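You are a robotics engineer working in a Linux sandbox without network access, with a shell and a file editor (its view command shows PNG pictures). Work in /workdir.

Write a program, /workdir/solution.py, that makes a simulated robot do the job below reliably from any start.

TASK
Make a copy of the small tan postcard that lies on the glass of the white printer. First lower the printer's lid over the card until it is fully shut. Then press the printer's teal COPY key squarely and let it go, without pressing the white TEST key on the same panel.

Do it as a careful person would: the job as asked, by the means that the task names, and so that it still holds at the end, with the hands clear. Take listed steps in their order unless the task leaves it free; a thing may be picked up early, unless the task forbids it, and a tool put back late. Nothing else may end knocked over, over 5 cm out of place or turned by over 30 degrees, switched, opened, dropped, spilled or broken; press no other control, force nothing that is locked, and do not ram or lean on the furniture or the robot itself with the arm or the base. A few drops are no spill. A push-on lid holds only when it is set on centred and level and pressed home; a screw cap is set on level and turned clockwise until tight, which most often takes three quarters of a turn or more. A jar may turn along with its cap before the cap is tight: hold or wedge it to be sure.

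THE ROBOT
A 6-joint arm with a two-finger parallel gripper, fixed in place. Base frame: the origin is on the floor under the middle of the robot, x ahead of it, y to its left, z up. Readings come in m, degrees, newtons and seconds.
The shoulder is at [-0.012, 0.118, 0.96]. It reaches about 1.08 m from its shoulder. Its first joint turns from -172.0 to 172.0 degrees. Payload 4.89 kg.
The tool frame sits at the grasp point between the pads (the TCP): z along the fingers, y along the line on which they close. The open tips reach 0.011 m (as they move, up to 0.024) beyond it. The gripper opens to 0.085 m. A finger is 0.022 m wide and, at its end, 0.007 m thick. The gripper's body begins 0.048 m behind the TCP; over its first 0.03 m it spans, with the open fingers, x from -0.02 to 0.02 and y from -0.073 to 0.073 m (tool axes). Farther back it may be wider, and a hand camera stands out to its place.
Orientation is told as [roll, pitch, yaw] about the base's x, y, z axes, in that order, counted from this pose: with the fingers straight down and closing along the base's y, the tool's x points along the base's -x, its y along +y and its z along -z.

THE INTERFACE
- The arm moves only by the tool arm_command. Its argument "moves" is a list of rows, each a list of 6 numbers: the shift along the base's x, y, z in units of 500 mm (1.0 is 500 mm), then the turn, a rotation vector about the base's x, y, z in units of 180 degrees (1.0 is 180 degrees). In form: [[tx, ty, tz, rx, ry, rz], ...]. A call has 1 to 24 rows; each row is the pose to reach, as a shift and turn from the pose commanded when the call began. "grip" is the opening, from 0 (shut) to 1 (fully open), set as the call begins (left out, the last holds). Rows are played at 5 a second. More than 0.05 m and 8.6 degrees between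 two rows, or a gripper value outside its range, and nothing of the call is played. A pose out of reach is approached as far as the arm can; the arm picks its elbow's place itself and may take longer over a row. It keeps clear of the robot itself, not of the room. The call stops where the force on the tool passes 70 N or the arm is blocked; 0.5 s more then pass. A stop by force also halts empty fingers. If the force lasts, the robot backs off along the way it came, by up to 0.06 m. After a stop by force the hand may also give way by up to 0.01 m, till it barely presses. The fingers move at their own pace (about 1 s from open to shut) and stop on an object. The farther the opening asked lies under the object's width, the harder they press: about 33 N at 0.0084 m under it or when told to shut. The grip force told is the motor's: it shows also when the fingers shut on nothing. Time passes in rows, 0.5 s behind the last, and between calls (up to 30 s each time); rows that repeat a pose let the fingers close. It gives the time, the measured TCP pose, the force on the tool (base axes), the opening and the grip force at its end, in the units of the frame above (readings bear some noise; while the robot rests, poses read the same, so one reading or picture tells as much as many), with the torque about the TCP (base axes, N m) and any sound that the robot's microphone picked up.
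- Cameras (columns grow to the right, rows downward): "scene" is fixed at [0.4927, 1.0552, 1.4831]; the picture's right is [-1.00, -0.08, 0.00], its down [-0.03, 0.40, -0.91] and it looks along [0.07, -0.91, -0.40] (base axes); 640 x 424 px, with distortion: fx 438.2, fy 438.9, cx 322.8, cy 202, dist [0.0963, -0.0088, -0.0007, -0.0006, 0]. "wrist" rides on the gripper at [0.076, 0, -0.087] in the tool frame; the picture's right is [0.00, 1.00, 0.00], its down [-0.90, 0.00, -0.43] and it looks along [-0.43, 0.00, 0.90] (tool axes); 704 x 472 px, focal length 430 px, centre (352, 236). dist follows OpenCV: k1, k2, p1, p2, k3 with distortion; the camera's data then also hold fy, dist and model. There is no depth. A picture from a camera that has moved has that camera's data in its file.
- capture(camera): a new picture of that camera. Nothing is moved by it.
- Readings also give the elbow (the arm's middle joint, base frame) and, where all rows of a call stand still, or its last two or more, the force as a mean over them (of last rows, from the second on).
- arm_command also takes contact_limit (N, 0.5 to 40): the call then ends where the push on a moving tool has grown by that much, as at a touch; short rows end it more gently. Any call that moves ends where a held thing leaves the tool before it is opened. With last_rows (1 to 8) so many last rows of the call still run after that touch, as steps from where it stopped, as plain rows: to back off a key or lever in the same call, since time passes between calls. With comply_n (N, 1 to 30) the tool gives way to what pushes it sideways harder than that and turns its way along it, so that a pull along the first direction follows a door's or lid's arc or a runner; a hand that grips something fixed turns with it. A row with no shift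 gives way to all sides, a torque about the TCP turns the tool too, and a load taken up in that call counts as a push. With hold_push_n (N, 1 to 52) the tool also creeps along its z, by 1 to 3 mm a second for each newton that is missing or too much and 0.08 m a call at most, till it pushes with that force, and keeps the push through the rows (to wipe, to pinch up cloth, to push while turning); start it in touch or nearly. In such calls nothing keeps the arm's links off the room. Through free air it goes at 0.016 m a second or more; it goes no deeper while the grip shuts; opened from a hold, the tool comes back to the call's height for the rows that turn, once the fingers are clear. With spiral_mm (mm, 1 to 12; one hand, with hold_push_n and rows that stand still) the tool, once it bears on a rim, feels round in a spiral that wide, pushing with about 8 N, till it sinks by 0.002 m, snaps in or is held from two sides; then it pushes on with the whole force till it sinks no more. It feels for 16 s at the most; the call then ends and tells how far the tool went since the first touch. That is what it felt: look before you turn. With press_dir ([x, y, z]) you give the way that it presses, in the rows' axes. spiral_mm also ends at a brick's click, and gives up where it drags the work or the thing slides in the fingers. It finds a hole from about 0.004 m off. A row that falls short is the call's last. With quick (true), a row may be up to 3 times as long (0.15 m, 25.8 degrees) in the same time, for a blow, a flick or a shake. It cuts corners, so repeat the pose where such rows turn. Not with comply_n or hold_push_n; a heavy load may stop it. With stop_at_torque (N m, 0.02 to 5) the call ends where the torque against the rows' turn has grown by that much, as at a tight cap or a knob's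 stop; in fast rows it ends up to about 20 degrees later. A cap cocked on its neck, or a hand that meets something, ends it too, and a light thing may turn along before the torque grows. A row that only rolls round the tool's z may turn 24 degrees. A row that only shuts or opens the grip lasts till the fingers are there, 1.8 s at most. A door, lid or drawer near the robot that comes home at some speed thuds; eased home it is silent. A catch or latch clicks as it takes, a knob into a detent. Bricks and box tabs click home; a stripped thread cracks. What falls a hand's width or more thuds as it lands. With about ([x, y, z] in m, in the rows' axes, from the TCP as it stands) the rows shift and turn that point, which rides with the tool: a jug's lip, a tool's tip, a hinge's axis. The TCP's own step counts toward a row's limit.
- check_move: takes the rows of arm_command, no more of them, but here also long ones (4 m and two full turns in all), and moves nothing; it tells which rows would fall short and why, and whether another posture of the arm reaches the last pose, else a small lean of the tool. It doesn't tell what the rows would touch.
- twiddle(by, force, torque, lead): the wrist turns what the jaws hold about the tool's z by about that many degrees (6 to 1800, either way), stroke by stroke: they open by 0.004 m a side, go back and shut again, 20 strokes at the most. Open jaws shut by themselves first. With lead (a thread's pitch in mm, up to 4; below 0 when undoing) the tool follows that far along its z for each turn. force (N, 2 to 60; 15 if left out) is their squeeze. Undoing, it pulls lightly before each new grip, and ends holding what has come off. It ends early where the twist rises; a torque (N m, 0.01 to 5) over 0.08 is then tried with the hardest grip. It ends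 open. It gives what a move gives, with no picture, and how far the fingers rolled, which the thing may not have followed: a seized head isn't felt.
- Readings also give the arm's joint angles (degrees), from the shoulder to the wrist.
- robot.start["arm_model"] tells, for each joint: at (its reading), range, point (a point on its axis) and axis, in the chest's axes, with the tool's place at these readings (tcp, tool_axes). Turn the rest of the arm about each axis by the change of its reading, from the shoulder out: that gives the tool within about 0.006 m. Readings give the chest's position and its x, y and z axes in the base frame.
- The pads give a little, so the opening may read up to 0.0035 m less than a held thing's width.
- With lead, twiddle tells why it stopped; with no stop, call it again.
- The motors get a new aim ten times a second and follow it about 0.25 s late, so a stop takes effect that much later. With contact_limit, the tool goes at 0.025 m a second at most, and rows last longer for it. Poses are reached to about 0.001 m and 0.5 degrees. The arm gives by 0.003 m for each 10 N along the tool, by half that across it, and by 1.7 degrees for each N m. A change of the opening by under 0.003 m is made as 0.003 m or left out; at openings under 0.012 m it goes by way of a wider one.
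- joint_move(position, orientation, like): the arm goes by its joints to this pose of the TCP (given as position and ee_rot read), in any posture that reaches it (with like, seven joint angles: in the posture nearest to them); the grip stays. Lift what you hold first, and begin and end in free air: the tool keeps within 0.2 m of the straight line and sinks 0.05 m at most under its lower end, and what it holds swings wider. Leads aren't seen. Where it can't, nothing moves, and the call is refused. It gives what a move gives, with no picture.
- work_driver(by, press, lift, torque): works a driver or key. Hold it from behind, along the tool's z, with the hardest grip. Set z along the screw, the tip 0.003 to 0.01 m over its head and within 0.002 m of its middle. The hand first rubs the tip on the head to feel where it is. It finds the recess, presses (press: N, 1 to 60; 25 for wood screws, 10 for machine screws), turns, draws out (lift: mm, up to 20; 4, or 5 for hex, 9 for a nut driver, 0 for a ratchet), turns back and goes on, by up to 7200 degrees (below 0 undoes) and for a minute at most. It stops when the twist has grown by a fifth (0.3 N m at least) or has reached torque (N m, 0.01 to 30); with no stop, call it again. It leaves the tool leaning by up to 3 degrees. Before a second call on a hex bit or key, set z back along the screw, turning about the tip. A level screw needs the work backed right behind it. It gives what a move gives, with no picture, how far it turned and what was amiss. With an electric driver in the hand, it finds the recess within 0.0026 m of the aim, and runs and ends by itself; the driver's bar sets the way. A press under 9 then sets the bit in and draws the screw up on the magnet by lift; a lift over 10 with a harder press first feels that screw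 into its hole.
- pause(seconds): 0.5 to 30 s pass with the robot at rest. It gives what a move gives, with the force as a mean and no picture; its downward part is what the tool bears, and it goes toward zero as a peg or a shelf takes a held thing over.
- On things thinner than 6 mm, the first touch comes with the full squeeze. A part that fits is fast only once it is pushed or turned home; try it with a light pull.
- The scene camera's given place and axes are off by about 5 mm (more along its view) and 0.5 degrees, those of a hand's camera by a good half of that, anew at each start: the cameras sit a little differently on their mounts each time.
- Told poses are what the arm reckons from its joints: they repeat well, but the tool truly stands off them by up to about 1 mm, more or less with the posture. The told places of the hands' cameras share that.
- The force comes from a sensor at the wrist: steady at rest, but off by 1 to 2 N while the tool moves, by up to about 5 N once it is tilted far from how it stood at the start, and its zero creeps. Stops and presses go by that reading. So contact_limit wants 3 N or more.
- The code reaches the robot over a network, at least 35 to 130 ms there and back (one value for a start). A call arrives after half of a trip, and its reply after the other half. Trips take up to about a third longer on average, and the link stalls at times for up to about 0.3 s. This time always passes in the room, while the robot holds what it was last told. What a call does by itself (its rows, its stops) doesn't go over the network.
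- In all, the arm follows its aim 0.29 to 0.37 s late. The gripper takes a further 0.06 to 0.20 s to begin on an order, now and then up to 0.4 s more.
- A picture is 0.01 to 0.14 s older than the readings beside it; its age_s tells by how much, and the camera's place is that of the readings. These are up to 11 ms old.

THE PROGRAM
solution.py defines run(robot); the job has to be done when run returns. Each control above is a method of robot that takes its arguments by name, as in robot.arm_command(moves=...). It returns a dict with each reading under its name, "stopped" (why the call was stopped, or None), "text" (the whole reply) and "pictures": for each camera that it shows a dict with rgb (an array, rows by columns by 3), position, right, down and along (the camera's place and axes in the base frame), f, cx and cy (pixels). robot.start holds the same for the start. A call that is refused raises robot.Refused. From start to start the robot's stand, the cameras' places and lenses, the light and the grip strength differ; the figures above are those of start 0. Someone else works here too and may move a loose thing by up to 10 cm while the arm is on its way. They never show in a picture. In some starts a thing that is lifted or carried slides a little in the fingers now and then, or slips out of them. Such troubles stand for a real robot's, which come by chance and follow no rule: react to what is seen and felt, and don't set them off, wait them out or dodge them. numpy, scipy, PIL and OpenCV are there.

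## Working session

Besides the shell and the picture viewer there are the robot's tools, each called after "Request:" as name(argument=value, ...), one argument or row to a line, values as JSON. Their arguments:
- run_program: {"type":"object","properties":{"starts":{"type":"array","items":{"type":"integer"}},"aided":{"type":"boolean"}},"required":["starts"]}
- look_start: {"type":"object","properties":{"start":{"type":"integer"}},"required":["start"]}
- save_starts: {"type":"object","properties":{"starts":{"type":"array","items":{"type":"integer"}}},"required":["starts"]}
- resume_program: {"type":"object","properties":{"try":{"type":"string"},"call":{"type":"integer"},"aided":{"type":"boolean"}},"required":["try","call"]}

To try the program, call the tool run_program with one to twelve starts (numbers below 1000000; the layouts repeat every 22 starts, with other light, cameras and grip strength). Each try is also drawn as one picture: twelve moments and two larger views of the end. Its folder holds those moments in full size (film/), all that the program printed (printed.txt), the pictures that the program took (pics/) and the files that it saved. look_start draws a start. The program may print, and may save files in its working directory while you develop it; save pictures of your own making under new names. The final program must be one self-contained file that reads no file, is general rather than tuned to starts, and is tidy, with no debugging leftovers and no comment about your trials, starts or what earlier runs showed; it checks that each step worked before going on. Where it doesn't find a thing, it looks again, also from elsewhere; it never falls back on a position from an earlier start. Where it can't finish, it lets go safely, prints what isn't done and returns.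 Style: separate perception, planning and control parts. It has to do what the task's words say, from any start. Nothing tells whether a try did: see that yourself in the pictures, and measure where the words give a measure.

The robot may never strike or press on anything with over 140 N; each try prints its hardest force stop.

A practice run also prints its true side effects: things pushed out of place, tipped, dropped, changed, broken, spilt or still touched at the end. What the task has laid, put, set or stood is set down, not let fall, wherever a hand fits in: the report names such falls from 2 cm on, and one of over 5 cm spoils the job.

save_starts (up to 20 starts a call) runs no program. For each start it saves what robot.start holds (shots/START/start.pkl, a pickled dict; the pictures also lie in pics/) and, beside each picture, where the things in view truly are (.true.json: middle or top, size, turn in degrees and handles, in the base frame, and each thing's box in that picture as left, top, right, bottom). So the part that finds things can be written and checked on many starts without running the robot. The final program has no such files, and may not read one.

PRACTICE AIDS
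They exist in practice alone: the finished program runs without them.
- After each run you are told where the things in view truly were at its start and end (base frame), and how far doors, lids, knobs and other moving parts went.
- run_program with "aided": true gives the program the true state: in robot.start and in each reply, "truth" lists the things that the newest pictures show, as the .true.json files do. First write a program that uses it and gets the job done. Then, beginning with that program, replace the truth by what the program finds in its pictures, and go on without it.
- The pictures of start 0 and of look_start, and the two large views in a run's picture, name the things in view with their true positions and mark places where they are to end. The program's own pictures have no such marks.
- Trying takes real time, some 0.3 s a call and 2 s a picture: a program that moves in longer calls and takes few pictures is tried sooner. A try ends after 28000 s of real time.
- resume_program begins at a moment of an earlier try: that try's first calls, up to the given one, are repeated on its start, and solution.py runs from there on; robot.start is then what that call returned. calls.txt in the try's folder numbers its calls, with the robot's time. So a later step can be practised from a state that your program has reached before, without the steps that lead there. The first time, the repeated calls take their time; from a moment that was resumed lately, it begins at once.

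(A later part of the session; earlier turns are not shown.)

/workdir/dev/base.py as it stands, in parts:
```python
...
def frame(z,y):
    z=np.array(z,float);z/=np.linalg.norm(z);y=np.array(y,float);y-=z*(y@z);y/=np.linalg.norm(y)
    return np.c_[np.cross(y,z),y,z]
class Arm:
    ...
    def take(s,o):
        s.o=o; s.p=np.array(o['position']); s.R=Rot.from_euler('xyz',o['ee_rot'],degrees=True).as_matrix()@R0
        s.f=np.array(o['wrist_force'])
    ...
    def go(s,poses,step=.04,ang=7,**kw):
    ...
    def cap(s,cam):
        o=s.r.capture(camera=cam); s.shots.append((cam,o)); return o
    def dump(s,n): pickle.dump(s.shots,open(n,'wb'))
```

View /workdir/runs/003_start0/film.png

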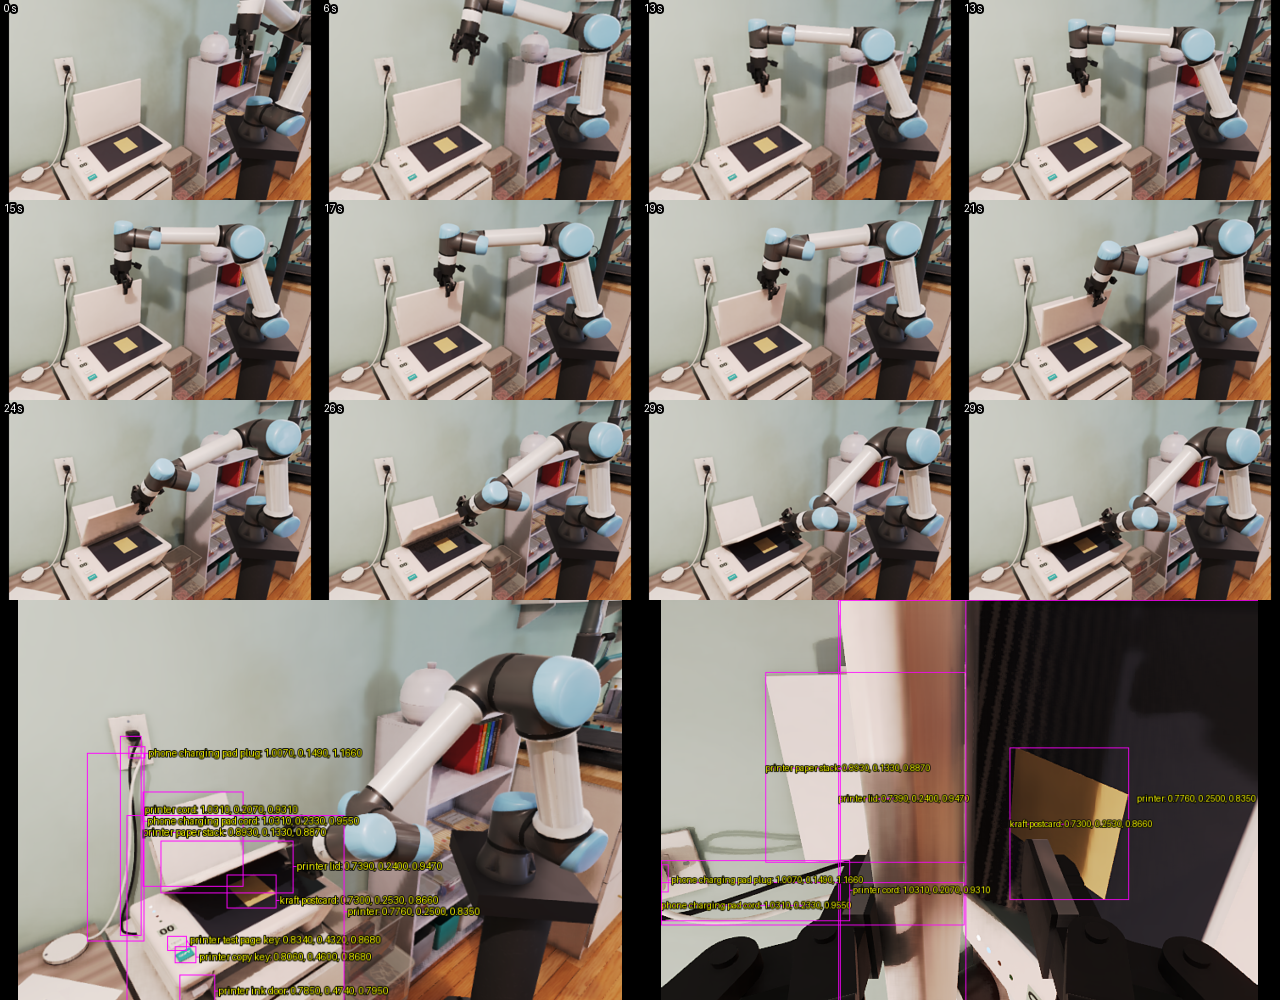

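```bash
cd /workdir/runs/003_start0; ls . pics film; head -30 printed.txt; cat calls.txt | cut -c1-150
```

```text
.:
calls.txt
film
film.png
pics
printed.txt
shots.pkl
solution.py

film:
00_0s.png
01_6s.png
02_13s.png
03_13s.png
04_15s.png
05_17s.png
06_19s.png
07_21s.png
08_24s.png
09_26s.png
10_29s.png
11_29s.png

pics:
000_scene.json
000_scene.png
000_wrist.json
000_wrist.png
002_wrist.json
002_wrist.png
004_wrist.json
004_wrist.png
007_wrist.json
007_wrist.png
009_wrist.json
009_wrist.png
011_wrist.json
011_wrist.png
014_wrist.json
014_wrist.png
015_scene.json
015_scene.png
017_scene.json
017_scene.png
019_scene.json
019_scene.png
021_scene.json
021_scene.png
023_scene.json
023_scene.png
025_scene.json
025_scene.png
027_scene.json
027_scene.png
029_scene.json
029_scene.png
030_wrist.json
030_wrist.png
t: 2.3
position: [0.5754, 0.3115, 1.2529]
ee_rot: [-6.9, -9.9, -3.4]
wrist_force: [-0.2, -0.9, -0.2]
torque: [0.13, -0.04, 0.02]
width: 0.0851
finger_force: 0.0
joint angles: [22.6, 12.8, 0.0, 61.6, 80.3, 100.6, 26.1]
elbow: [0.144, 0.043, 1.3741]
joints allow a turn about the tool's z of: [140.0, -200.0]
chest position: [0.0, -0.0001, 0.96]
chest axes: [[1.0, -0.0001, 0.0], [0.0001, 1.0, 0.0], [0.0, 0.0, 1.0]] ['stopped', 'text', 't', 'position', 'ee_rot', 'wrist_force', 'torque', 'width', 'finger_force', 'joint angles', 'elbow', "joints allow a turn about the tool's z of", 'chest position', 'chest axes', 'truth', 'pictures'] []
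t: 4.3
position: [0.5935, 0.4325, 1.2705]
ee_rot: [0.0, -21.1, -45.1]
wrist_force: [0.4, 0.0, -0.8]
torque: [-0.02, 0.01, -0.01]
width: 0.0851
finger_force: 0.1
joint angles: [35.0, 30.0, 0.0, 35.6, 69.5, 110.8, 79.4]
elbow: [0.23, 0.128, 1.328]
joints allow a turn about the tool's z of: [90.0, -250.0]
chest position: [0.0, 0.0, 0.96]
chest axes: [[1.0, 0.0001, -0.0001], [-0.0001, 1.0, -0.0001], [0.0001, 0.0001, 1.0]]
t: 6.3
position: [0.6333, 0.2327, 1.272]
ee_rot: [17.9, 0.0, -36.6]
wrist_force: [-0.3, -0.1, -0.5]
torque: [0.04, -0.1, -0.04]
width: 0.0851
1 2.3 s arm_command
2 2.4 s capture
3 4.3 s arm_command
4 4.4 s capture
5 6.3 s arm_command
6 6.4 s capture
7 9.7 s arm_command
8 9.7 s capture
9 10.9 s arm_command
10 10.9 s capture
11 13.2 s arm_command
12 13.3 s capture
13 13.4 s capture
14 15.2 s arm_command
15 15.2 s capture
16 16.9 s arm_command
17 17.0 s capture
18 18.8 s arm_command
19 18.8 s capture
20 21.3 s arm_command
21 21.4 s capture
22 23.9 s arm_command
23 23.9 s capture
24 26.4 s arm_command
25 26.5 s capture
26 28.9 s arm_command
27 29.0 s capture
28 29.1 s capture
```

```bash
cd /workdir; cat > dev/mont.py <<'E'
import sys,cv2,numpy as np
out,cols,sc=sys.argv[1],int(sys.argv[2]),float(sys.argv[3]); fs=sys.argv[4:]
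ims=[]
for f in fs:
    im=cv2.imread(f); im=cv2.resize(im,(int(704*sc),int(472*sc)),interpolation=cv2.INTER_AREA)
    cv2.putText(im,f.replace('runs/','').replace('pics/','')[-32:],(5,15),0,.5,(0,0,255),1); ims.append(im)
while len(ims)%cols: ims.append(ims[0]*0)
cv2.imwrite(out,np.vstack([np.hstack(ims[i:i+cols]) for i in range(0,len(ims),cols)]))
E
python3 dev/mont.py dev/z.png 2 1 runs/003_start0/pics/0{02,04,07,09,11,14}_wrist.png
```

```text
(no output)
```

View /workdir/dev/z.png

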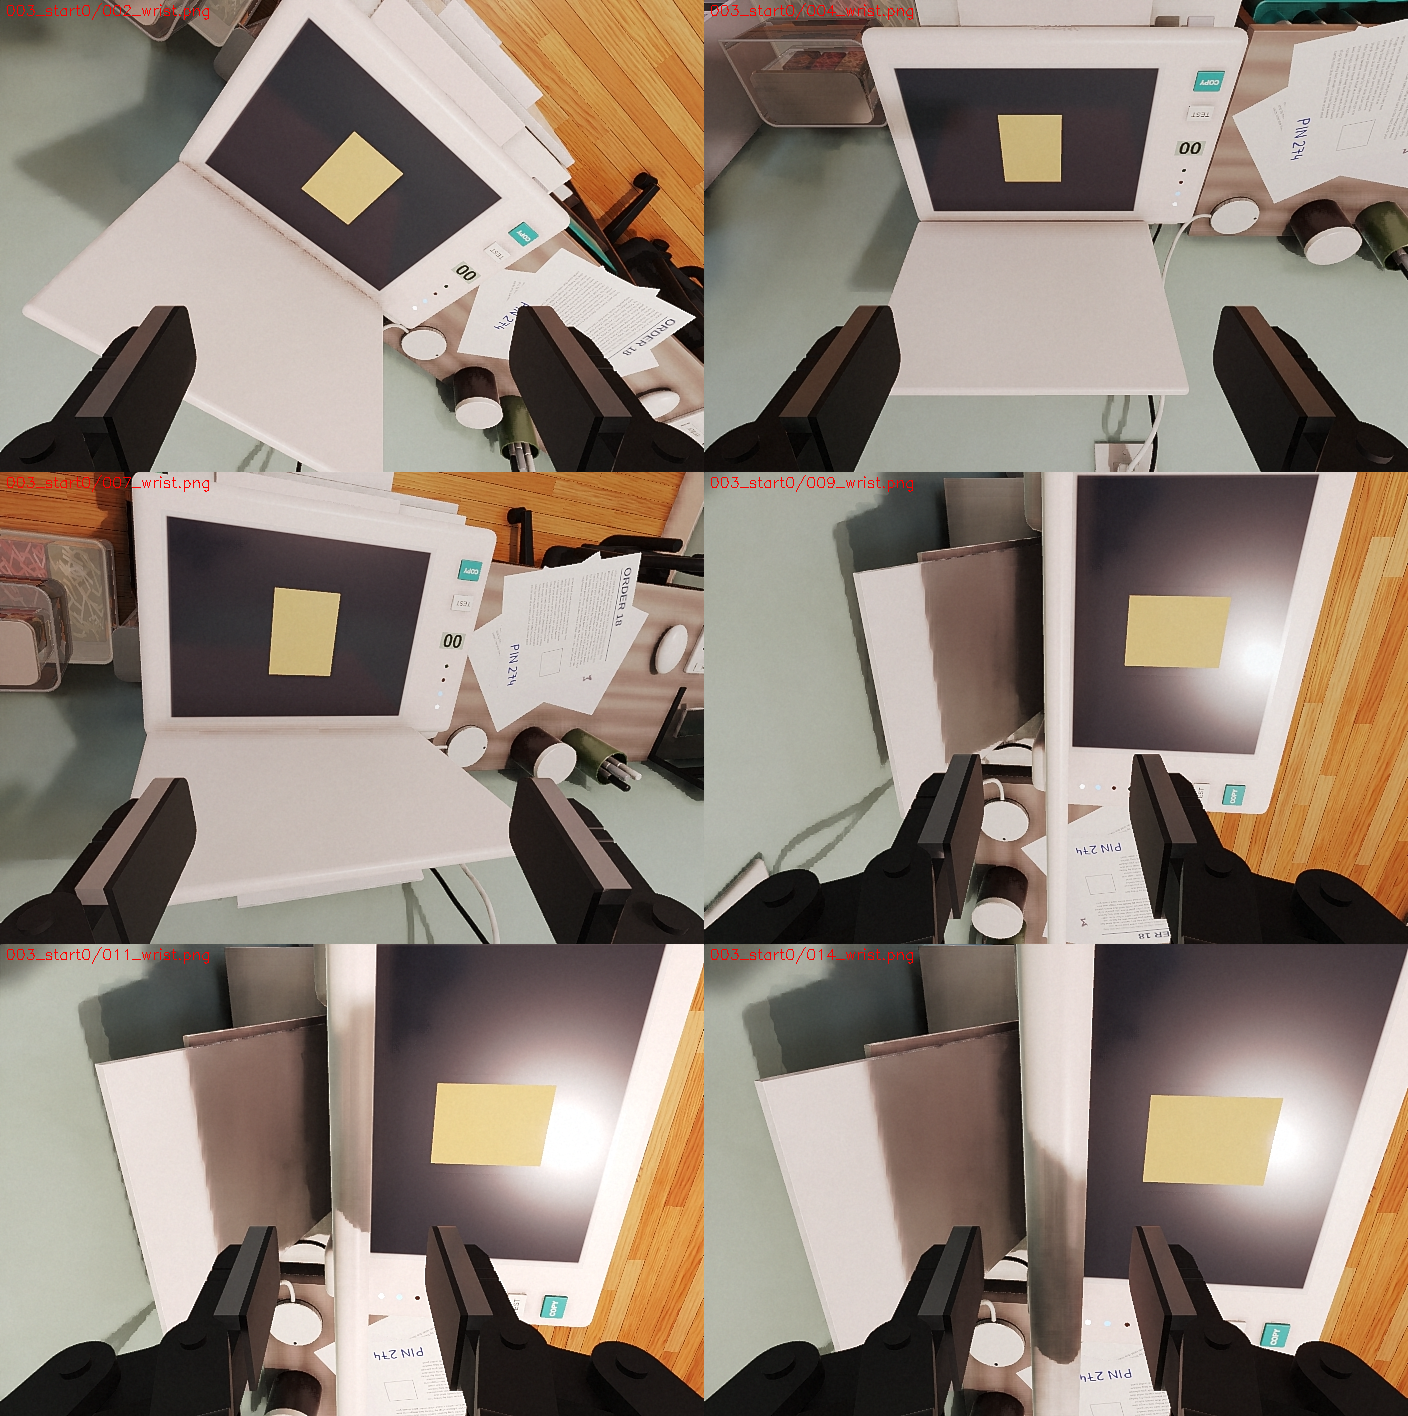

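```bash
cd /workdir; cat dev/base.py > solution.py; cat >> solution.py <<'E'
def run(robot):
    A=Arm(robot)
    piv=np.array([.839,.186,.875]); u=np.array([1,1,0])/2**.5; v=np.cross(Z,u); B=np.c_[u,v,Z]
    W=lambda a,b,c: piv+B@np.array([a,b,c])
    def rad(a): return np.cos(np.radians(a))*v+np.sin(np.radians(a))*Z
    def hold(a,r,uu=-.08):
        return piv+uu*u+r*rad(a), frame(-rad(a),-np.cross(u,rad(a)))
    def st(tag):
        o=A.cap('scene'); print(tag,'t',o['t'],'f',A.f@B,'p',(A.p-piv)@B,[(t['name'][8:],t.get('now')) for t in o['truth'] if 'now' in t],[l for l in A.o['text'].split('\n') if l.split(':')[0] not in ('t','position','ee_rot','wrist_force','torque','width','finger_force','joint angles','elbow','chest position','chest axes',"joints allow a turn about the tool's z of")])
    A.go([hold(30,.31)],step=.01); st('out')
    robot.pause(seconds=5); st('wait')
    D=frame(-Z,u)
    A.go([(W(-.05,.30,.25),hold(60,.3)[1])],grip=0)
    A.go([(W(-.03,.20,.25),D)]); st('above'); A.cap('wrist')
    for z in [.16,.12,.09,.07,.06,.05,.04,.03,.02,.0]:
        A.go([(W(-.03,.20,z),D)],contact_limit=12); st(z)
        if A.o['stopped']: break
    A.take(robot.pause(seconds=1)); st('rest'); A.cap('wrist')
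    A.go([(W(-.03,.20,.15),D)]); st('up'); A.cap('wrist')
    A.go([(W(.17,.217,.15),D)]); A.cap('wrist')
    A.go([(W(.17,.217,.08),D)]); A.cap('wrist')
    A.go([(W(.17,.217,.03),D)]); A.cap('wrist'); st('key')
    for z in np.arange(.024,.008,-.001):
        A.go([(W(.17,.217,z),D)]*3); st(z)
        if A.f[2]>14: break
    A.cap('wrist')
    A.go([(W(.17,.217,.08),D)]); st('rel'); A.cap('wrist')
    A.take(robot.pause(seconds=3)); st('rel');A.cap('wrist')
    A.take(robot.pause(seconds=10)); st('rel');A.cap('wrist')
    A.dump('shots.pkl')
E
```

```text
(no output)
```

Request:
resume_program(
  try="003_start0",
  call=28,
  aided=true,
)

```text
start 0: the program crashed; ended at 31 s after 2 calls; force stops 0; side effects: none; picture: runs/004_start0/film.png
truly, at the start (base frame, m): printer lid middle [0.808, 0.171, 1.005], turned to 85.0 degrees (shut 0.0, open 85.0); printer copy key middle [0.806, 0.46, 0.868], slid to -0.0 (shut 0.0, open 0.002); printer test page key middle [0.834, 0.432, 0.868], slid to -0.0 (shut 0.0, open 0.002)
truly, at the end (base frame, m): printer lid middle [0.739, 0.24, 0.947], turned to 33.2 degrees (shut 0.0, open 85.0); printer copy key middle [0.806, 0.46, 0.868], slid to -0.0 (shut 0.0, open 0.002); printer test page key middle [0.834, 0.432, 0.868], slid to -0.0 (shut 0.0, open 0.002); kraft postcard middle [0.73, 0.253, 0.866], turned -45.0 degrees; printer middle [0.776, 0.25, 0.835], turned -135.0 degrees; printer ink door middle [0.785, 0.474, 0.795], turned to 0.0 degrees (shut 0.0, open 70.0); printer paper stack middle [0.893, 0.133, 0.887], turned -135.0 degrees
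truly, parts that move: printer lid turns from 0 (shut) to 85 (open) degrees: 85 at the start, 33.2 to 85 on the way, 33.2 at the end; printer copy key slides from 0 (shut) to 2 (open) mm: -0 at the start, -0 to -0 on the way, -0 at the end; printer test page key slides from 0 (shut) to 2 (open) mm: -0 at the start, -0 to -0 on the way, -0 at the end; printer ink door turns from 0 (shut) to 70 (open) degrees: 0 at the start, 0 to 0 on the way, 0 at the end
Traceback (most recent call last):
  File "solution.py", line 45, in run
    A.go([hold(30,.31)],step=.01); st('out')
                                   ~~^^^^^^^
  File "solution.py", line 44, in st
    o=A.cap('scene'); print(tag,'t',o['t'],'f',A.f@B,'p',(A.p-piv)@B,[(t['name'][8:],t.get('now')) for t in o['truth'] if 'now' in t],[l for l in A.o['text'].split('\n') if l.split(':')[0] not in ('t','position','ee_rot','wrist_force','torque','width','finger_force','joint angles','elbow','chest position','chest axes',"joints allow a turn about the tool's z of")])
                                    ~^^^^^
KeyError: 't'
```

```bash
cd /workdir; sed -i "s/'t',o\['t'\]/'t',A.o['t']/" solution.py
```

```text
(no output)
```

Request:
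resume_program(
  try="003_start0",
  call=28,
  aided=true,
)

```text
start 0: the program ran to its end; ended at 106 s after 81 calls; force stops 0; side effects: none; picture: runs/005_start0/film.png
truly, at the start (base frame, m): printer lid middle [0.808, 0.171, 1.005], turned to 85.0 degrees (shut 0.0, open 85.0); printer copy key middle [0.806, 0.46, 0.868], slid to -0.0 (shut 0.0, open 0.002); printer test page key middle [0.834, 0.432, 0.868], slid to -0.0 (shut 0.0, open 0.002)
truly, at the end (base frame, m): printer lid middle [0.724, 0.256, 0.875], turned to -0.0 degrees (shut 0.0, open 85.0); printer copy key middle [0.806, 0.46, 0.868], slid to -0.0 (shut 0.0, open 0.002); printer test page key middle [0.834, 0.432, 0.868], slid to -0.0 (shut 0.0, open 0.002); printer ink door middle [0.785, 0.474, 0.795], turned to 0.1 degrees (shut 0.0, open 70.0); printer middle [0.776, 0.25, 0.835], turned -135.0 degrees; phone charging pad cord middle [1.031, 0.233, 0.955]; printer cord middle [1.031, 0.207, 0.931]; printer paper stack middle [0.893, 0.133, 0.886], turned -135.0 degrees; price list middle [1.082, 0.566, 0.75], its own corners [[0.953, 0.445, 0.75], [1.167, 0.411, 0.75], [1.21, 0.687, 0.75], [0.997, 0.721, 0.749]], 100% lying open; order form middle [1.078, 0.619, 0.751], its own corners [[0.914, 0.555, 0.75], [1.099, 0.444, 0.751], [1.242, 0.683, 0.751], [1.057, 0.794, 0.749]], 100% lying open; phone charging pad middle [1.138, 0.347, 0.756], turned 135.0 degrees; design sketch middle [1.124, 0.609, 0.751], its own corners [[0.948, 0.623, 0.75], [1.066, 0.442, 0.751], [1.3, 0.594, 0.75], [1.182, 0.775, 0.75]], 100% lying open; phone charging pad plug middle [1.007, 0.149, 1.166], turned -135.0 degrees; printer plug middle [1.007, 0.149,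 1.206], turned -135.0 degrees
truly, parts that move: printer lid turns from 0 (shut) to 85 (open) degrees: 85 at the start, -0 to 85 on the way, -0 at the end; printer copy key slides from 0 (shut) to 2 (open) mm: -0 at the start, -0 to 2.5 on the way, -0 at the end; printer test page key slides from 0 (shut) to 2 (open) mm: -0 at the start, -0 to -0 on the way, -0 at the end; printer ink door turns from 0 (shut) to 70 (open) degrees: 0 at the start, 0 to 0.1 on the way, 0.1 at the end; upper filing drawer slides from 0 (shut) to 317 (open) mm: 0 at the start, 0 to 0 on the way, 0 at the end
99994 t 78.4 f [ 0.1414 -0.2828  3.3   ] p [0.1633 0.2163 0.017 ] [('lid', -0.0), ('copy key', 0.0019), ('test page key', -0.0), ('ink door', 0.1), ('ling drawer', 0.0)] ['mean force: [0.39, -0.18, 3.23]', 'heard: click']
0.015999999999999993 t 79.8 f [ 0.2828 -0.2828  3.6   ] p [0.1633 0.2163 0.0167] [('lid', -0.0), ('copy key', 0.0022), ('test page key', -0.0), ('ink door', 0.1), ('ling drawer', 0.0)] ['mean force: [0.29, -0.1, 3.65]']
0.014999999999999993 t 81.2 f [-0.0707 -0.2121  5.3   ] p [0.1632 0.2164 0.0166] [('lid', -0.0), ('copy key', 0.0025), ('test page key', -0.0), ('ink door', 0.1), ('ling drawer', 0.0)] ['mean force: [0.21, -0.19, 5.32]']
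0.013999999999999992 t 82.5 f [-0.4243 -0.1414  7.3   ] p [0.1632 0.2164 0.0166] [('lid', -0.0), ('copy key', 0.0025), ('test page key', -0.0), ('ink door', 0.1), ('ling drawer', 0.0)] ['mean force: [-0.02, -0.27, 7.37]']
0.01299999999999999 t 84.0 f [-0.5657  0.1414  9.2   ] p [0.1631 0.2164 0.0166] [('lid', -0.0), ('copy key', 0.0025), ('test page key', -0.0), ('ink door', 0.1), ('ling drawer', 0.0)] ['mean force: [-0.25, -0.32, 8.9]']
0.01199999999999999 t 85.3 f [-0.5657 -0.1414 11.    ] p [0.1631 0.2164 0.0165] [('lid', -0.0), ('copy key', 0.0025), ('test page key', -0.0), ('ink door', 0.1), ('ling drawer', 0.0)] ['mean force: [-0.45, -0.45, 10.6]']
0.010999999999999989 t 86.8 f [-0.9192 -0.0707 11.1   ] p [0.1631 0.2164 0.0165] [('lid', -0.0), ('copy key', 0.0025), ('test page key', -0.0), ('ink door', 0.1), ('ling drawer', 0.0)] ['mean force: [-0.47, -0.46, 10.95]']
0.009999999999999988 t 88.2 f [-0.8485 -0.     12.7   ] p [0.1631 0.2164 0.0165] [('lid', -0.0), ('copy key', 0.0025), ('test page key', -0.0), ('ink door', 0.1), ('ling drawer', 0.0)] ['mean force: [-0.7, -0.58, 12.67]']
0.008999999999999987 t 89.6 f [-1.0607  0.2121 14.4   ] p [0.1631 0.2164 0.0165] [('lid', -0.0), ('copy key', 0.0025), ('test page key', -0.0), ('ink door', 0.1), ('ling drawer', 0.0)] ['mean force: [-0.96, -0.67, 14.34]']
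rel t 90.9 f [ 0.3536 -0.0707 -0.2   ] p [0.163  0.2164 0.0786] [('lid', -0.0), ('copy key', -0.0), ('test page key', -0.0), ('ink door', 0.1)] []
rel t 94.7 f [ 0.6364 -0.3536 -0.3   ] p [0.1631 0.2164 0.079 ] [('lid', -0.0), ('copy key', -0.0), ('test page key', -0.0), ('ink door', 0.1)] ['mean force: [0.66, 0.3, -0.44]']
rel t 105.4 f [ 0.7071 -0.4243 -0.5   ] p [0.1631 0.2164 0.079 ] [('lid', -0.0), ('copy key', -0.0), ('test page key', -0.0), ('ink door', 0.1)] ['mean force: [0.72, 0.3, -0.42]']
```

```bash
cd /workdir; cut -c1-260 runs/005_start0/printed.txt | sed "s/('test page key', -0.0), //; s/, ('ling drawer', 0.0)//" | head -32; ls runs/005_start0/pics | grep wrist.png; python3 dev/mont.py dev/z.png 3 .85 $(ls runs/005_start0/pics/*wrist.png | tail -9)
```

```text
out t 31.2 f [-0.0707 -0.9192 -0.8   ] p [-0.0799  0.2688  0.1549] [('lid', 33.3), ('copy key', -0.0), ('ink door', 0.0)] []
wait t 31.2 f [-0.0707 -0.9192 -0.8   ] p [-0.0799  0.2688  0.1549] [('lid', 33.3), ('copy key', -0.0), ('ink door', 0.0)] []
above t 42.3 f [-0.9192  0.2121  0.5   ] p [-0.0301  0.2006  0.2504] [('lid', 33.3), ('copy key', -0.0), ('ink door', 0.0)] []
0.16 t 46.8 f [-0.0707 -0.495   0.5   ] p [-0.0298  0.2003  0.1601] [('lid', 31.4), ('copy key', -0.0), ('ink door', 0.0)] []
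0.12 t 49.4 f [ 0.4243 -0.5657 -0.5   ] p [-0.0297  0.2003  0.1206] [('lid', 23.0), ('copy key', -0.0), ('ink door', 0.0)] []
0.09 t 51.4 f [ 0.3536 -0.7778  0.5   ] p [-0.0294  0.2004  0.0902] [('lid', 15.8), ('copy key', -0.0), ('ink door', 0.0)] []
0.07 t 53.0 f [-0.5657 -0.2828  0.    ] p [-0.0294  0.2003  0.0704] [('lid', 10.8), ('copy key', -0.0), ('ink door', 0.1)] []
0.06 t 54.1 f [0.2828 0.2828 0.1   ] p [-0.0298  0.2001  0.0602] [('lid', 8.1), ('copy key', -0.0), ('ink door', 0.1)] []
0.05 t 55.3 f [-0.      0.1414  1.1   ] p [-0.0298  0.2004  0.0505] [('lid', 5.5), ('copy key', -0.0), ('ink door', 0.1)] []
0.04 t 56.6 f [-0.0707  0.7778  0.8   ] p [-0.0296  0.2003  0.0407] [('lid', 2.9), ('copy key', -0.0), ('ink door', 0.1)] []
0.03 t 57.8 f [-2.192   0.2121 12.    ] p [-0.0297  0.2004  0.0361] [('lid', 1.7), ('copy key', -0.0), ('ink door', 0.1)] []
STOP stopped in row 1: the force on the tool changed by as much as was asked; the commanded pose now lies on the row's line, as far along as the tool got
0.02 t 59.1 f [ 0.7071 -0.5657  2.1   ] p [-0.0298  0.2007  0.0302] [('lid', -0.0), ('copy key', -0.0), ('ink door', 0.1)] ['heard: click', "stopped in row 1: the force on the tool changed by as much as was asked;
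rest t 60.8 f [ 0.3536 -0.495   0.7   ] p [-0.0298  0.2007  0.0302] [('lid', -0.0), ('copy key', -0.0), ('ink door', 0.1)] ['mean force: [0.74, -0.12, 0.8]']
up t 62.3 f [-0.0707 -0.2121 -0.9   ] p [-0.0304  0.1998  0.1496] [('lid', -0.0), ('copy key', -0.0), ('ink door', 0.1)] []
key t 67.0 f [ 0.0707 -0.3536 -0.3   ] p [0.1633 0.2166 0.0292] [('lid', -0.0), ('copy key', -0.0), ('ink door', 0.1)] []
0.024 t 68.5 f [-0.      0.2828  0.7   ] p [0.1632 0.2164 0.0226] [('lid', -0.0), ('copy key', -0.0), ('ink door', 0.1)] ['mean force: [-0.12, 0.16, 0.26]']
0.023 t 69.9 f [-0.6364  0.2121  0.3   ] p [0.1631 0.2163 0.0217] [('lid', -0.0), ('copy key', -0.0), ('ink door', 0.1)] ['mean force: [-0.38, -0.35, 0.35]']
0.022 t 71.3 f [-0.2828 -0.2828  0.6   ] p [0.1635 0.2164 0.0205] [('lid', -0.0), ('copy key', -0.0), ('ink door', 0.1)] ['mean force: [-0.1, -0.25, 0.71]']
0.020999999999999998 t 72.7 f [ 0.6364 -0.2121  0.7   ] p [0.1632 0.2164 0.0197] [('lid', -0.0), ('copy key', -0.0), ('ink door', 0.1)] ['mean force: [0.33, 0.1, 0.57]']
0.019999999999999997 t 74.1 f [ 0.2828 -0.4243  0.7   ] p [0.1633 0.2165 0.019 ] [('lid', -0.0), ('copy key', -0.0), ('ink door', 0.1)] ['mean force: [0.4, -0.11, 0.62]']
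0.018999999999999996 t 75.5 f [ 0.1414 -0.2828  1.6   ] p [0.1633 0.2165 0.0186] [('lid', -0.0), ('copy key', 0.0003), ('ink door', 0.1)] ['mean force: [0.4, -0.13, 1.73]']
0.017999999999999995 t 77.0 f [ 0.0707 -0.6364  2.7   ] p [0.1632 0.2164 0.0178] [('lid', -0.0), ('copy key', 0.0013), ('ink door', 0.1)] ['mean force: [0.53, -0.28, 2.7]']
0.016999999999999994 t 78.4 f [ 0.1414 -0.2828  3.3   ] p [0.1633 0.2163 0.017 ] [('lid', -0.0), ('copy key', 0.0019), ('ink door', 0.1)] ['mean force: [0.39, -0.18, 3.23]', 'heard: click']
0.015999999999999993 t 79.8 f [ 0.2828 -0.2828  3.6   ] p [0.1633 0.2163 0.0167] [('lid', -0.0), ('copy key', 0.0022), ('ink door', 0.1)] ['mean force: [0.29, -0.1, 3.65]']
0.014999999999999993 t 81.2 f [-0.0707 -0.2121  5.3   ] p [0.1632 0.2164 0.0166] [('lid', -0.0), ('copy key', 0.0025), ('ink door', 0.1)] ['mean force: [0.21, -0.19, 5.32]']
0.013999999999999992 t 82.5 f [-0.4243 -0.1414  7.3   ] p [0.1632 0.2164 0.0166] [('lid', -0.0), ('copy key', 0.0025), ('ink door', 0.1)] ['mean force: [-0.02, -0.27, 7.37]']
0.01299999999999999 t 84.0 f [-0.5657  0.1414  9.2   ] p [0.1631 0.2164 0.0166] [('lid', -0.0), ('copy key', 0.0025), ('ink door', 0.1)] ['mean force: [-0.25, -0.32, 8.9]']
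0.01199999999999999 t 85.3 f [-0.5657 -0.1414 11.    ] p [0.1631 0.2164 0.0165] [('lid', -0.0), ('copy key', 0.0025), ('ink door', 0.1)] ['mean force: [-0.45, -0.45, 10.6]']
0.010999999999999989 t 86.8 f [-0.9192 -0.0707 11.1   ] p [0.1631 0.2164 0.0165] [('lid', -0.0), ('copy key', 0.0025), ('ink door', 0.1)] ['mean force: [-0.47, -0.46, 10.95]']
0.009999999999999988 t 88.2 f [-0.8485 -0.     12.7   ] p [0.1631 0.2164 0.0165] [('lid', -0.0), ('copy key', 0.0025), ('ink door', 0.1)] ['mean force: [-0.7, -0.58, 12.67]']
0.008999999999999987 t 89.6 f [-1.0607  0.2121 14.4   ] p [0.1631 0.2164 0.0165] [('lid', -0.0), ('copy key', 0.0025), ('ink door', 0.1)] ['mean force: [-0.96, -0.67, 14.34]']
035_wrist.png
045_wrist.png
066_wrist.png
069_wrist.png
071_wrist.png
073_wrist.png
075_wrist.png
109_wrist.png
112_wrist.png
115_wrist.png
119_wrist.png
```

View /workdir/dev/z.png

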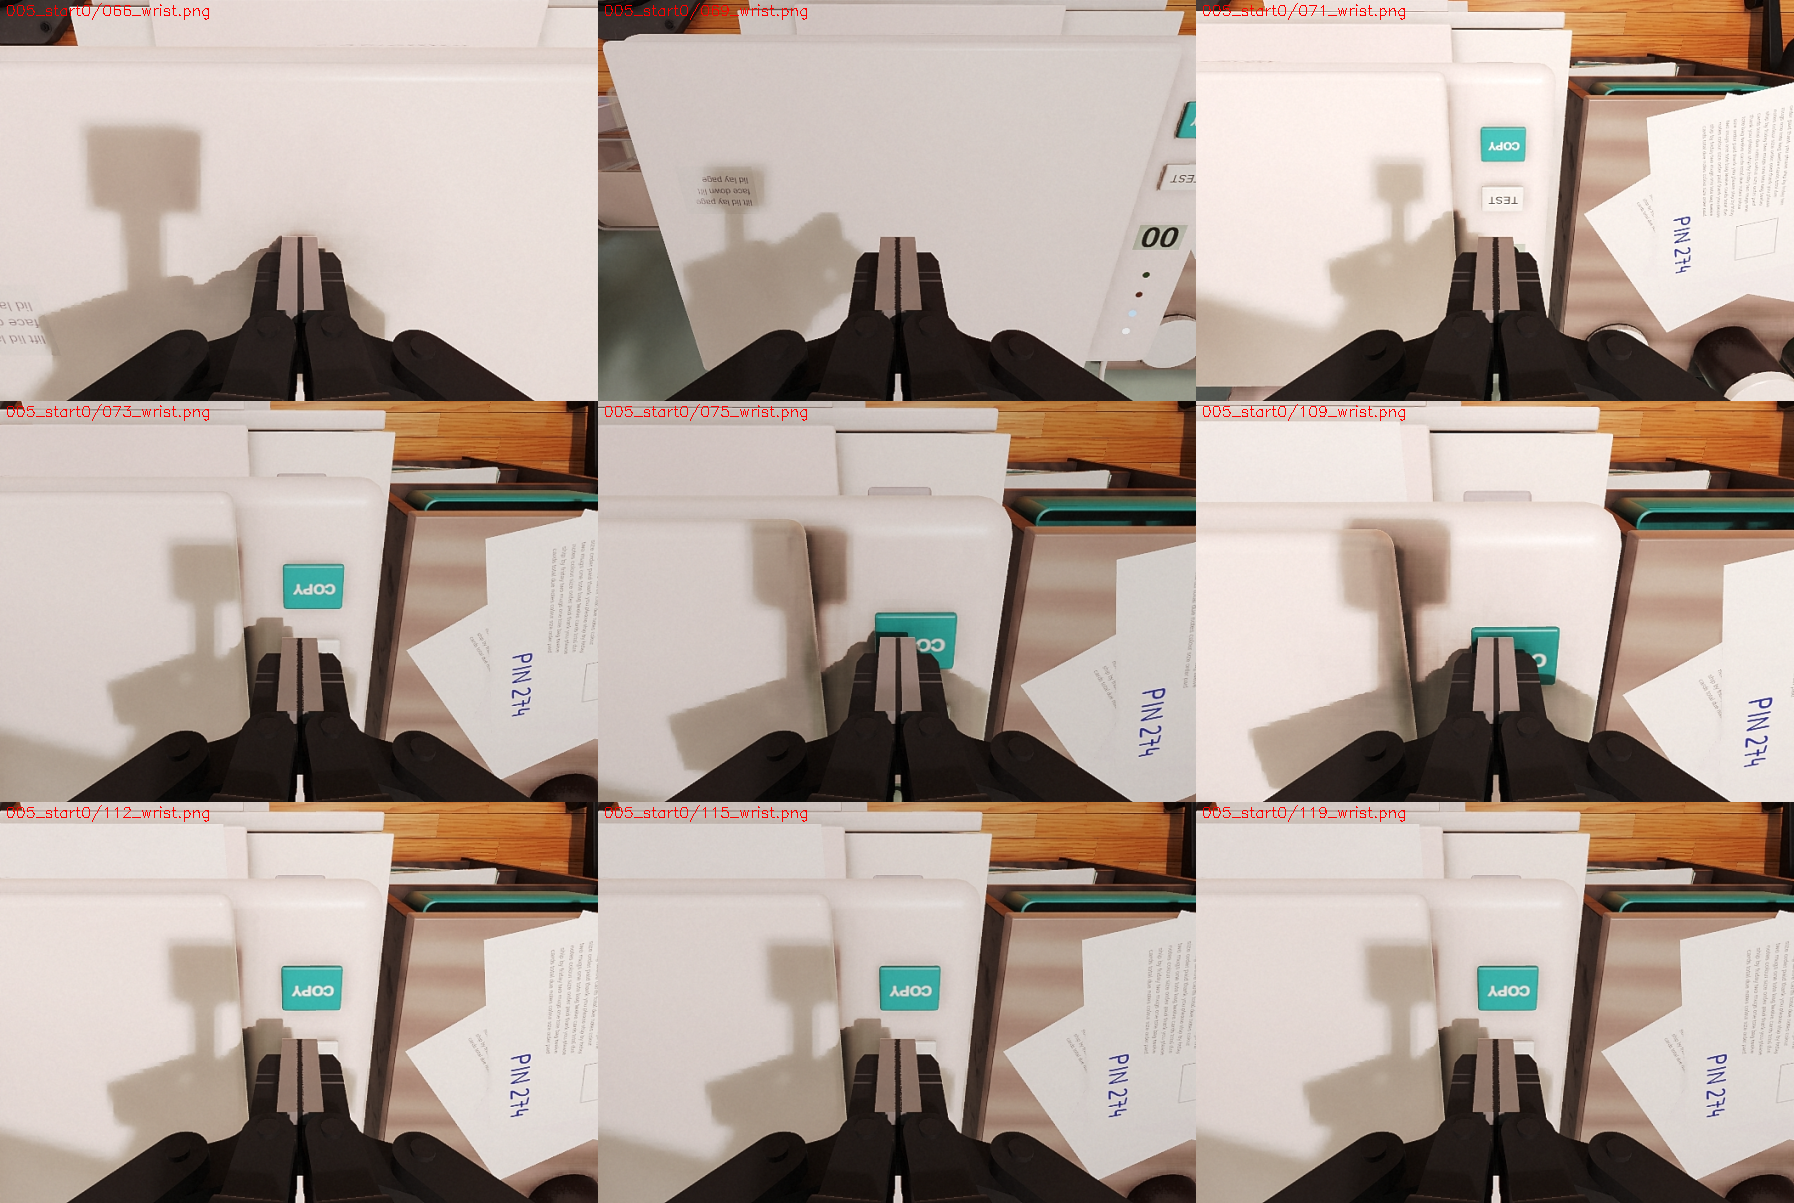

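```bash
cd /workdir; cat dev/base.py > solution.py; cat >> solution.py <<'E'
def run(robot):
    A=Arm(robot)
    piv=np.array([.839,.186,.875]); u=np.array([1,1,0])/2**.5; v=np.cross(Z,u); B=np.c_[u,v,Z]
    W=lambda a,b,c: piv+B@np.array([a,b,c])
    D=frame(-Z,u)
    o=A.go([(W(.05,.217,.08),D)]); print(o['text'])
    o=A.go([(W(.12,.217,.15),D)],grip=1); print(o['text']); A.cap('wrist')
    d=(W(.17,.217,.15)-A.cp)/.5
    o=robot.check_move(moves=[[*d.tolist(),0,0,0]]); print({k:v for k,v in o.items() if k!='truth'})
    o=A.go([(W(.17,.217,.15),D)]); print({k:v for k,v in o.items() if k!='truth'}); print((A.p-piv)@B)
    o=robot.arm_command(moves=[[0,0,-.08,0,0,0]]); A.take(o); print((A.p-piv)@B)
    o=robot.check_move(moves=[[0,0,-.01,0,0,0]]); print({k:v for k,v in o.items() if k!='truth'})
    o=robot.check_move(moves=[[0,0,0,0,0,.5],[0,0,0,0,0,1]]); print({k:v for k,v in o.items() if k!='truth'})
    o=robot.check_move(moves=[[0,0,0,0,0,-.5],[0,0,0,0,0,-1]]); print({k:v for k,v in o.items() if k!='truth'})
    o=A.cap('wrist'); print(o.keys(),o['text'])
E
python3 - <<'E'
import cv2,glob,numpy as np
fs=sorted(glob.glob('/workdir/runs/005_start0/pics/*scene.png'))
ims=[cv2.resize(cv2.imread(f)[290:410,100:260],None,fx=3,fy=3,interpolation=cv2.INTER_CUBIC) for f in [fs[-20],fs[-3],fs[-1]]]
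cv2.imwrite('/workdir/dev/z.png',np.hstack(ims))
E
```

```text
(no output)
```

Request:
resume_program(
  try="005_start0",
  call=109,
  aided=true,
)

```text
start 0: the program ran to its end; ended at 111 s after 10 calls; force stops 0; side effects: none; picture: runs/006_start0/film.png
truly, at the start (base frame, m): printer lid middle [0.808, 0.171, 1.005], turned to 85.0 degrees (shut 0.0, open 85.0); printer copy key middle [0.806, 0.46, 0.868], slid to -0.0 (shut 0.0, open 0.002); printer test page key middle [0.834, 0.432, 0.868], slid to -0.0 (shut 0.0, open 0.002)
truly, at the end (base frame, m): printer lid middle [0.724, 0.256, 0.875], turned to -0.0 degrees (shut 0.0, open 85.0); printer copy key middle [0.806, 0.46, 0.868], slid to -0.0 (shut 0.0, open 0.002); printer test page key middle [0.834, 0.432, 0.868], slid to -0.0 (shut 0.0, open 0.002); printer ink door middle [0.785, 0.474, 0.795], turned to 0.1 degrees (shut 0.0, open 70.0); printer middle [0.776, 0.25, 0.835], turned -135.0 degrees; phone charging pad cord middle [1.031, 0.233, 0.955]; printer cord middle [1.031, 0.207, 0.931]; printer paper stack middle [0.893, 0.133, 0.886], turned -135.0 degrees; price list middle [1.082, 0.566, 0.75], its own corners [[0.953, 0.445, 0.75], [1.167, 0.411, 0.75], [1.21, 0.687, 0.75], [0.997, 0.721, 0.749]], 100% lying open; order form middle [1.078, 0.619, 0.751], its own corners [[0.914, 0.555, 0.75], [1.099, 0.444, 0.751], [1.242, 0.683, 0.751], [1.057, 0.794, 0.749]], 100% lying open; phone charging pad plug middle [1.007, 0.149, 1.166], turned -135.0 degrees; phone charging pad middle [1.138, 0.347, 0.756], turned 135.0 degrees; design sketch middle [1.124, 0.609, 0.751], its own corners [[0.948, 0.623, 0.75], [1.066, 0.442, 0.751], [1.3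, 0.594, 0.75], [1.182, 0.775, 0.75]], 100% lying open; printer plug middle [1.007, 0.149, 1.206], turned -135.0 degrees
truly, parts that move: printer lid turns from 0 (shut) to 85 (open) degrees: 85 at the start, -0 to 85 on the way, -0 at the end; printer copy key slides from 0 (shut) to 2 (open) mm: -0 at the start, -0 to 2.5 on the way, -0 at the end; printer test page key slides from 0 (shut) to 2 (open) mm: -0 at the start, -0 to -0 on the way, -0 at the end; printer ink door turns from 0 (shut) to 70 (open) degrees: 0 at the start, 0 to 0.1 on the way, 0.1 at the end; upper filing drawer slides from 0 (shut) to 317 (open) mm: 0 at the start, 0 to 0 on the way, 0 at the end
chest axes: [[1.0, 0.0001, -0.0001], [-0.0001, 1.0, -0.0001], [0.0001, 0.0001, 1.0]]
{'stopped': None, 'text': 'would fall short: row 1 (row 1: joint 3 at its end (1 is at the shoulder); short by 0.009 m and 0.0 degrees; no clear posture reaches the last pose from here; it does with the tool turned by [11.0, -11.0, 0.0] degrees about the base axes)', 'would fall short': 'row 1 (row 1: joint 3 at its end (1 is at the shoulder); short by 0.009 m and 0.0 degrees; no clear posture reaches the last pose from here; it does with the tool turned by [11.0, -11.0, 0.0] degrees about the base axes)', 'pictures': {}}
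{'stopped': None, 'text': "t: 109.9\nposition: [0.8001, 0.4533, 1.0241]\nee_rot: [0.0, -0.3, -45.4]\nwrist_force: [0.4, -0.4, -0.5]\ntorque: [0.04, 0.04, 0.01]\nwidth: 0.0851\nfinger_force: 0.3\njoint angles: [22.7, 67.3, 0.0, 1.5, 68.9, 90.3, 68.1]\nelbow: [0.4189, 0.1578, 1.1238]\nout of reach, approached as far as the arm can: row 2 (row 2: joint 3 at its end (1 is at the shoulder); short by 0.008 m and 0.0 degrees)\njoints allow a turn about the tool's z of: [100.0, -240.0]\nchest position: [0.0001, -0.0001, 0.96]\nchest axes: [[1.0, 0.0, -0.0001], [0.0, 1.0, 0.0], [0.0001, 0.0, 1.0]]", 't': 109.9, 'position': [0.8001, 0.4533, 1.0241], 'ee_rot': [0.0, -0.3, -45.4], 'wrist_force': [0.4, -0.4, -0.5], 'torque': [0.04, 0.04, 0.01], 'width': 0.0851, 'finger_force': 0.3, 'joint angles': [22.7, 67.3, 0.0, 1.5, 68.9, 90.3, 68.1], 'elbow': [0.4189, 0.1578, 1.1238], 'out of reach, approached as far as the arm can': 'row 2 (row 2: joint 3 at its end (1 is at the shoulder); short by 0.008 m and 0.0 degrees)', "joints allow a turn about the tool's z of": [100.0, -240.0], 'chest position': [0.0001, -0.0001, 0.96], 'chest axes': [[1.0, 0.0, -0.0001], [0.0, 1.0, 0.0], [0.0001, 0.0, 1.0]], 'pictures': {}}
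[0.1615 0.2165 0.1491]
[0.1609 0.2171 0.11  ]
{'stopped': None, 'text': 'every row is in reach', 'every row is in reach': '', 'pictures': {}}
{'stopped': None, 'text': 'every row is in reach', 'every row is in reach': '', 'pictures': {}}
{'stopped': None, 'text': 'would fall short: row 2 (row 2: joint 6 at its end (1 is at the shoulder); short by 0.002 m and 72.0 degrees; another posture of the arm reaches the last pose)', 'would fall short': 'row 2 (row 2: joint 6 at its end (1 is at the shoulder); short by 0.002 m and 72.0 degrees; another posture of the arm reaches the last pose)', 'pictures': {}}
dict_keys(['stopped', 'text', 'taken', 'truth', 'pictures']) taken
```

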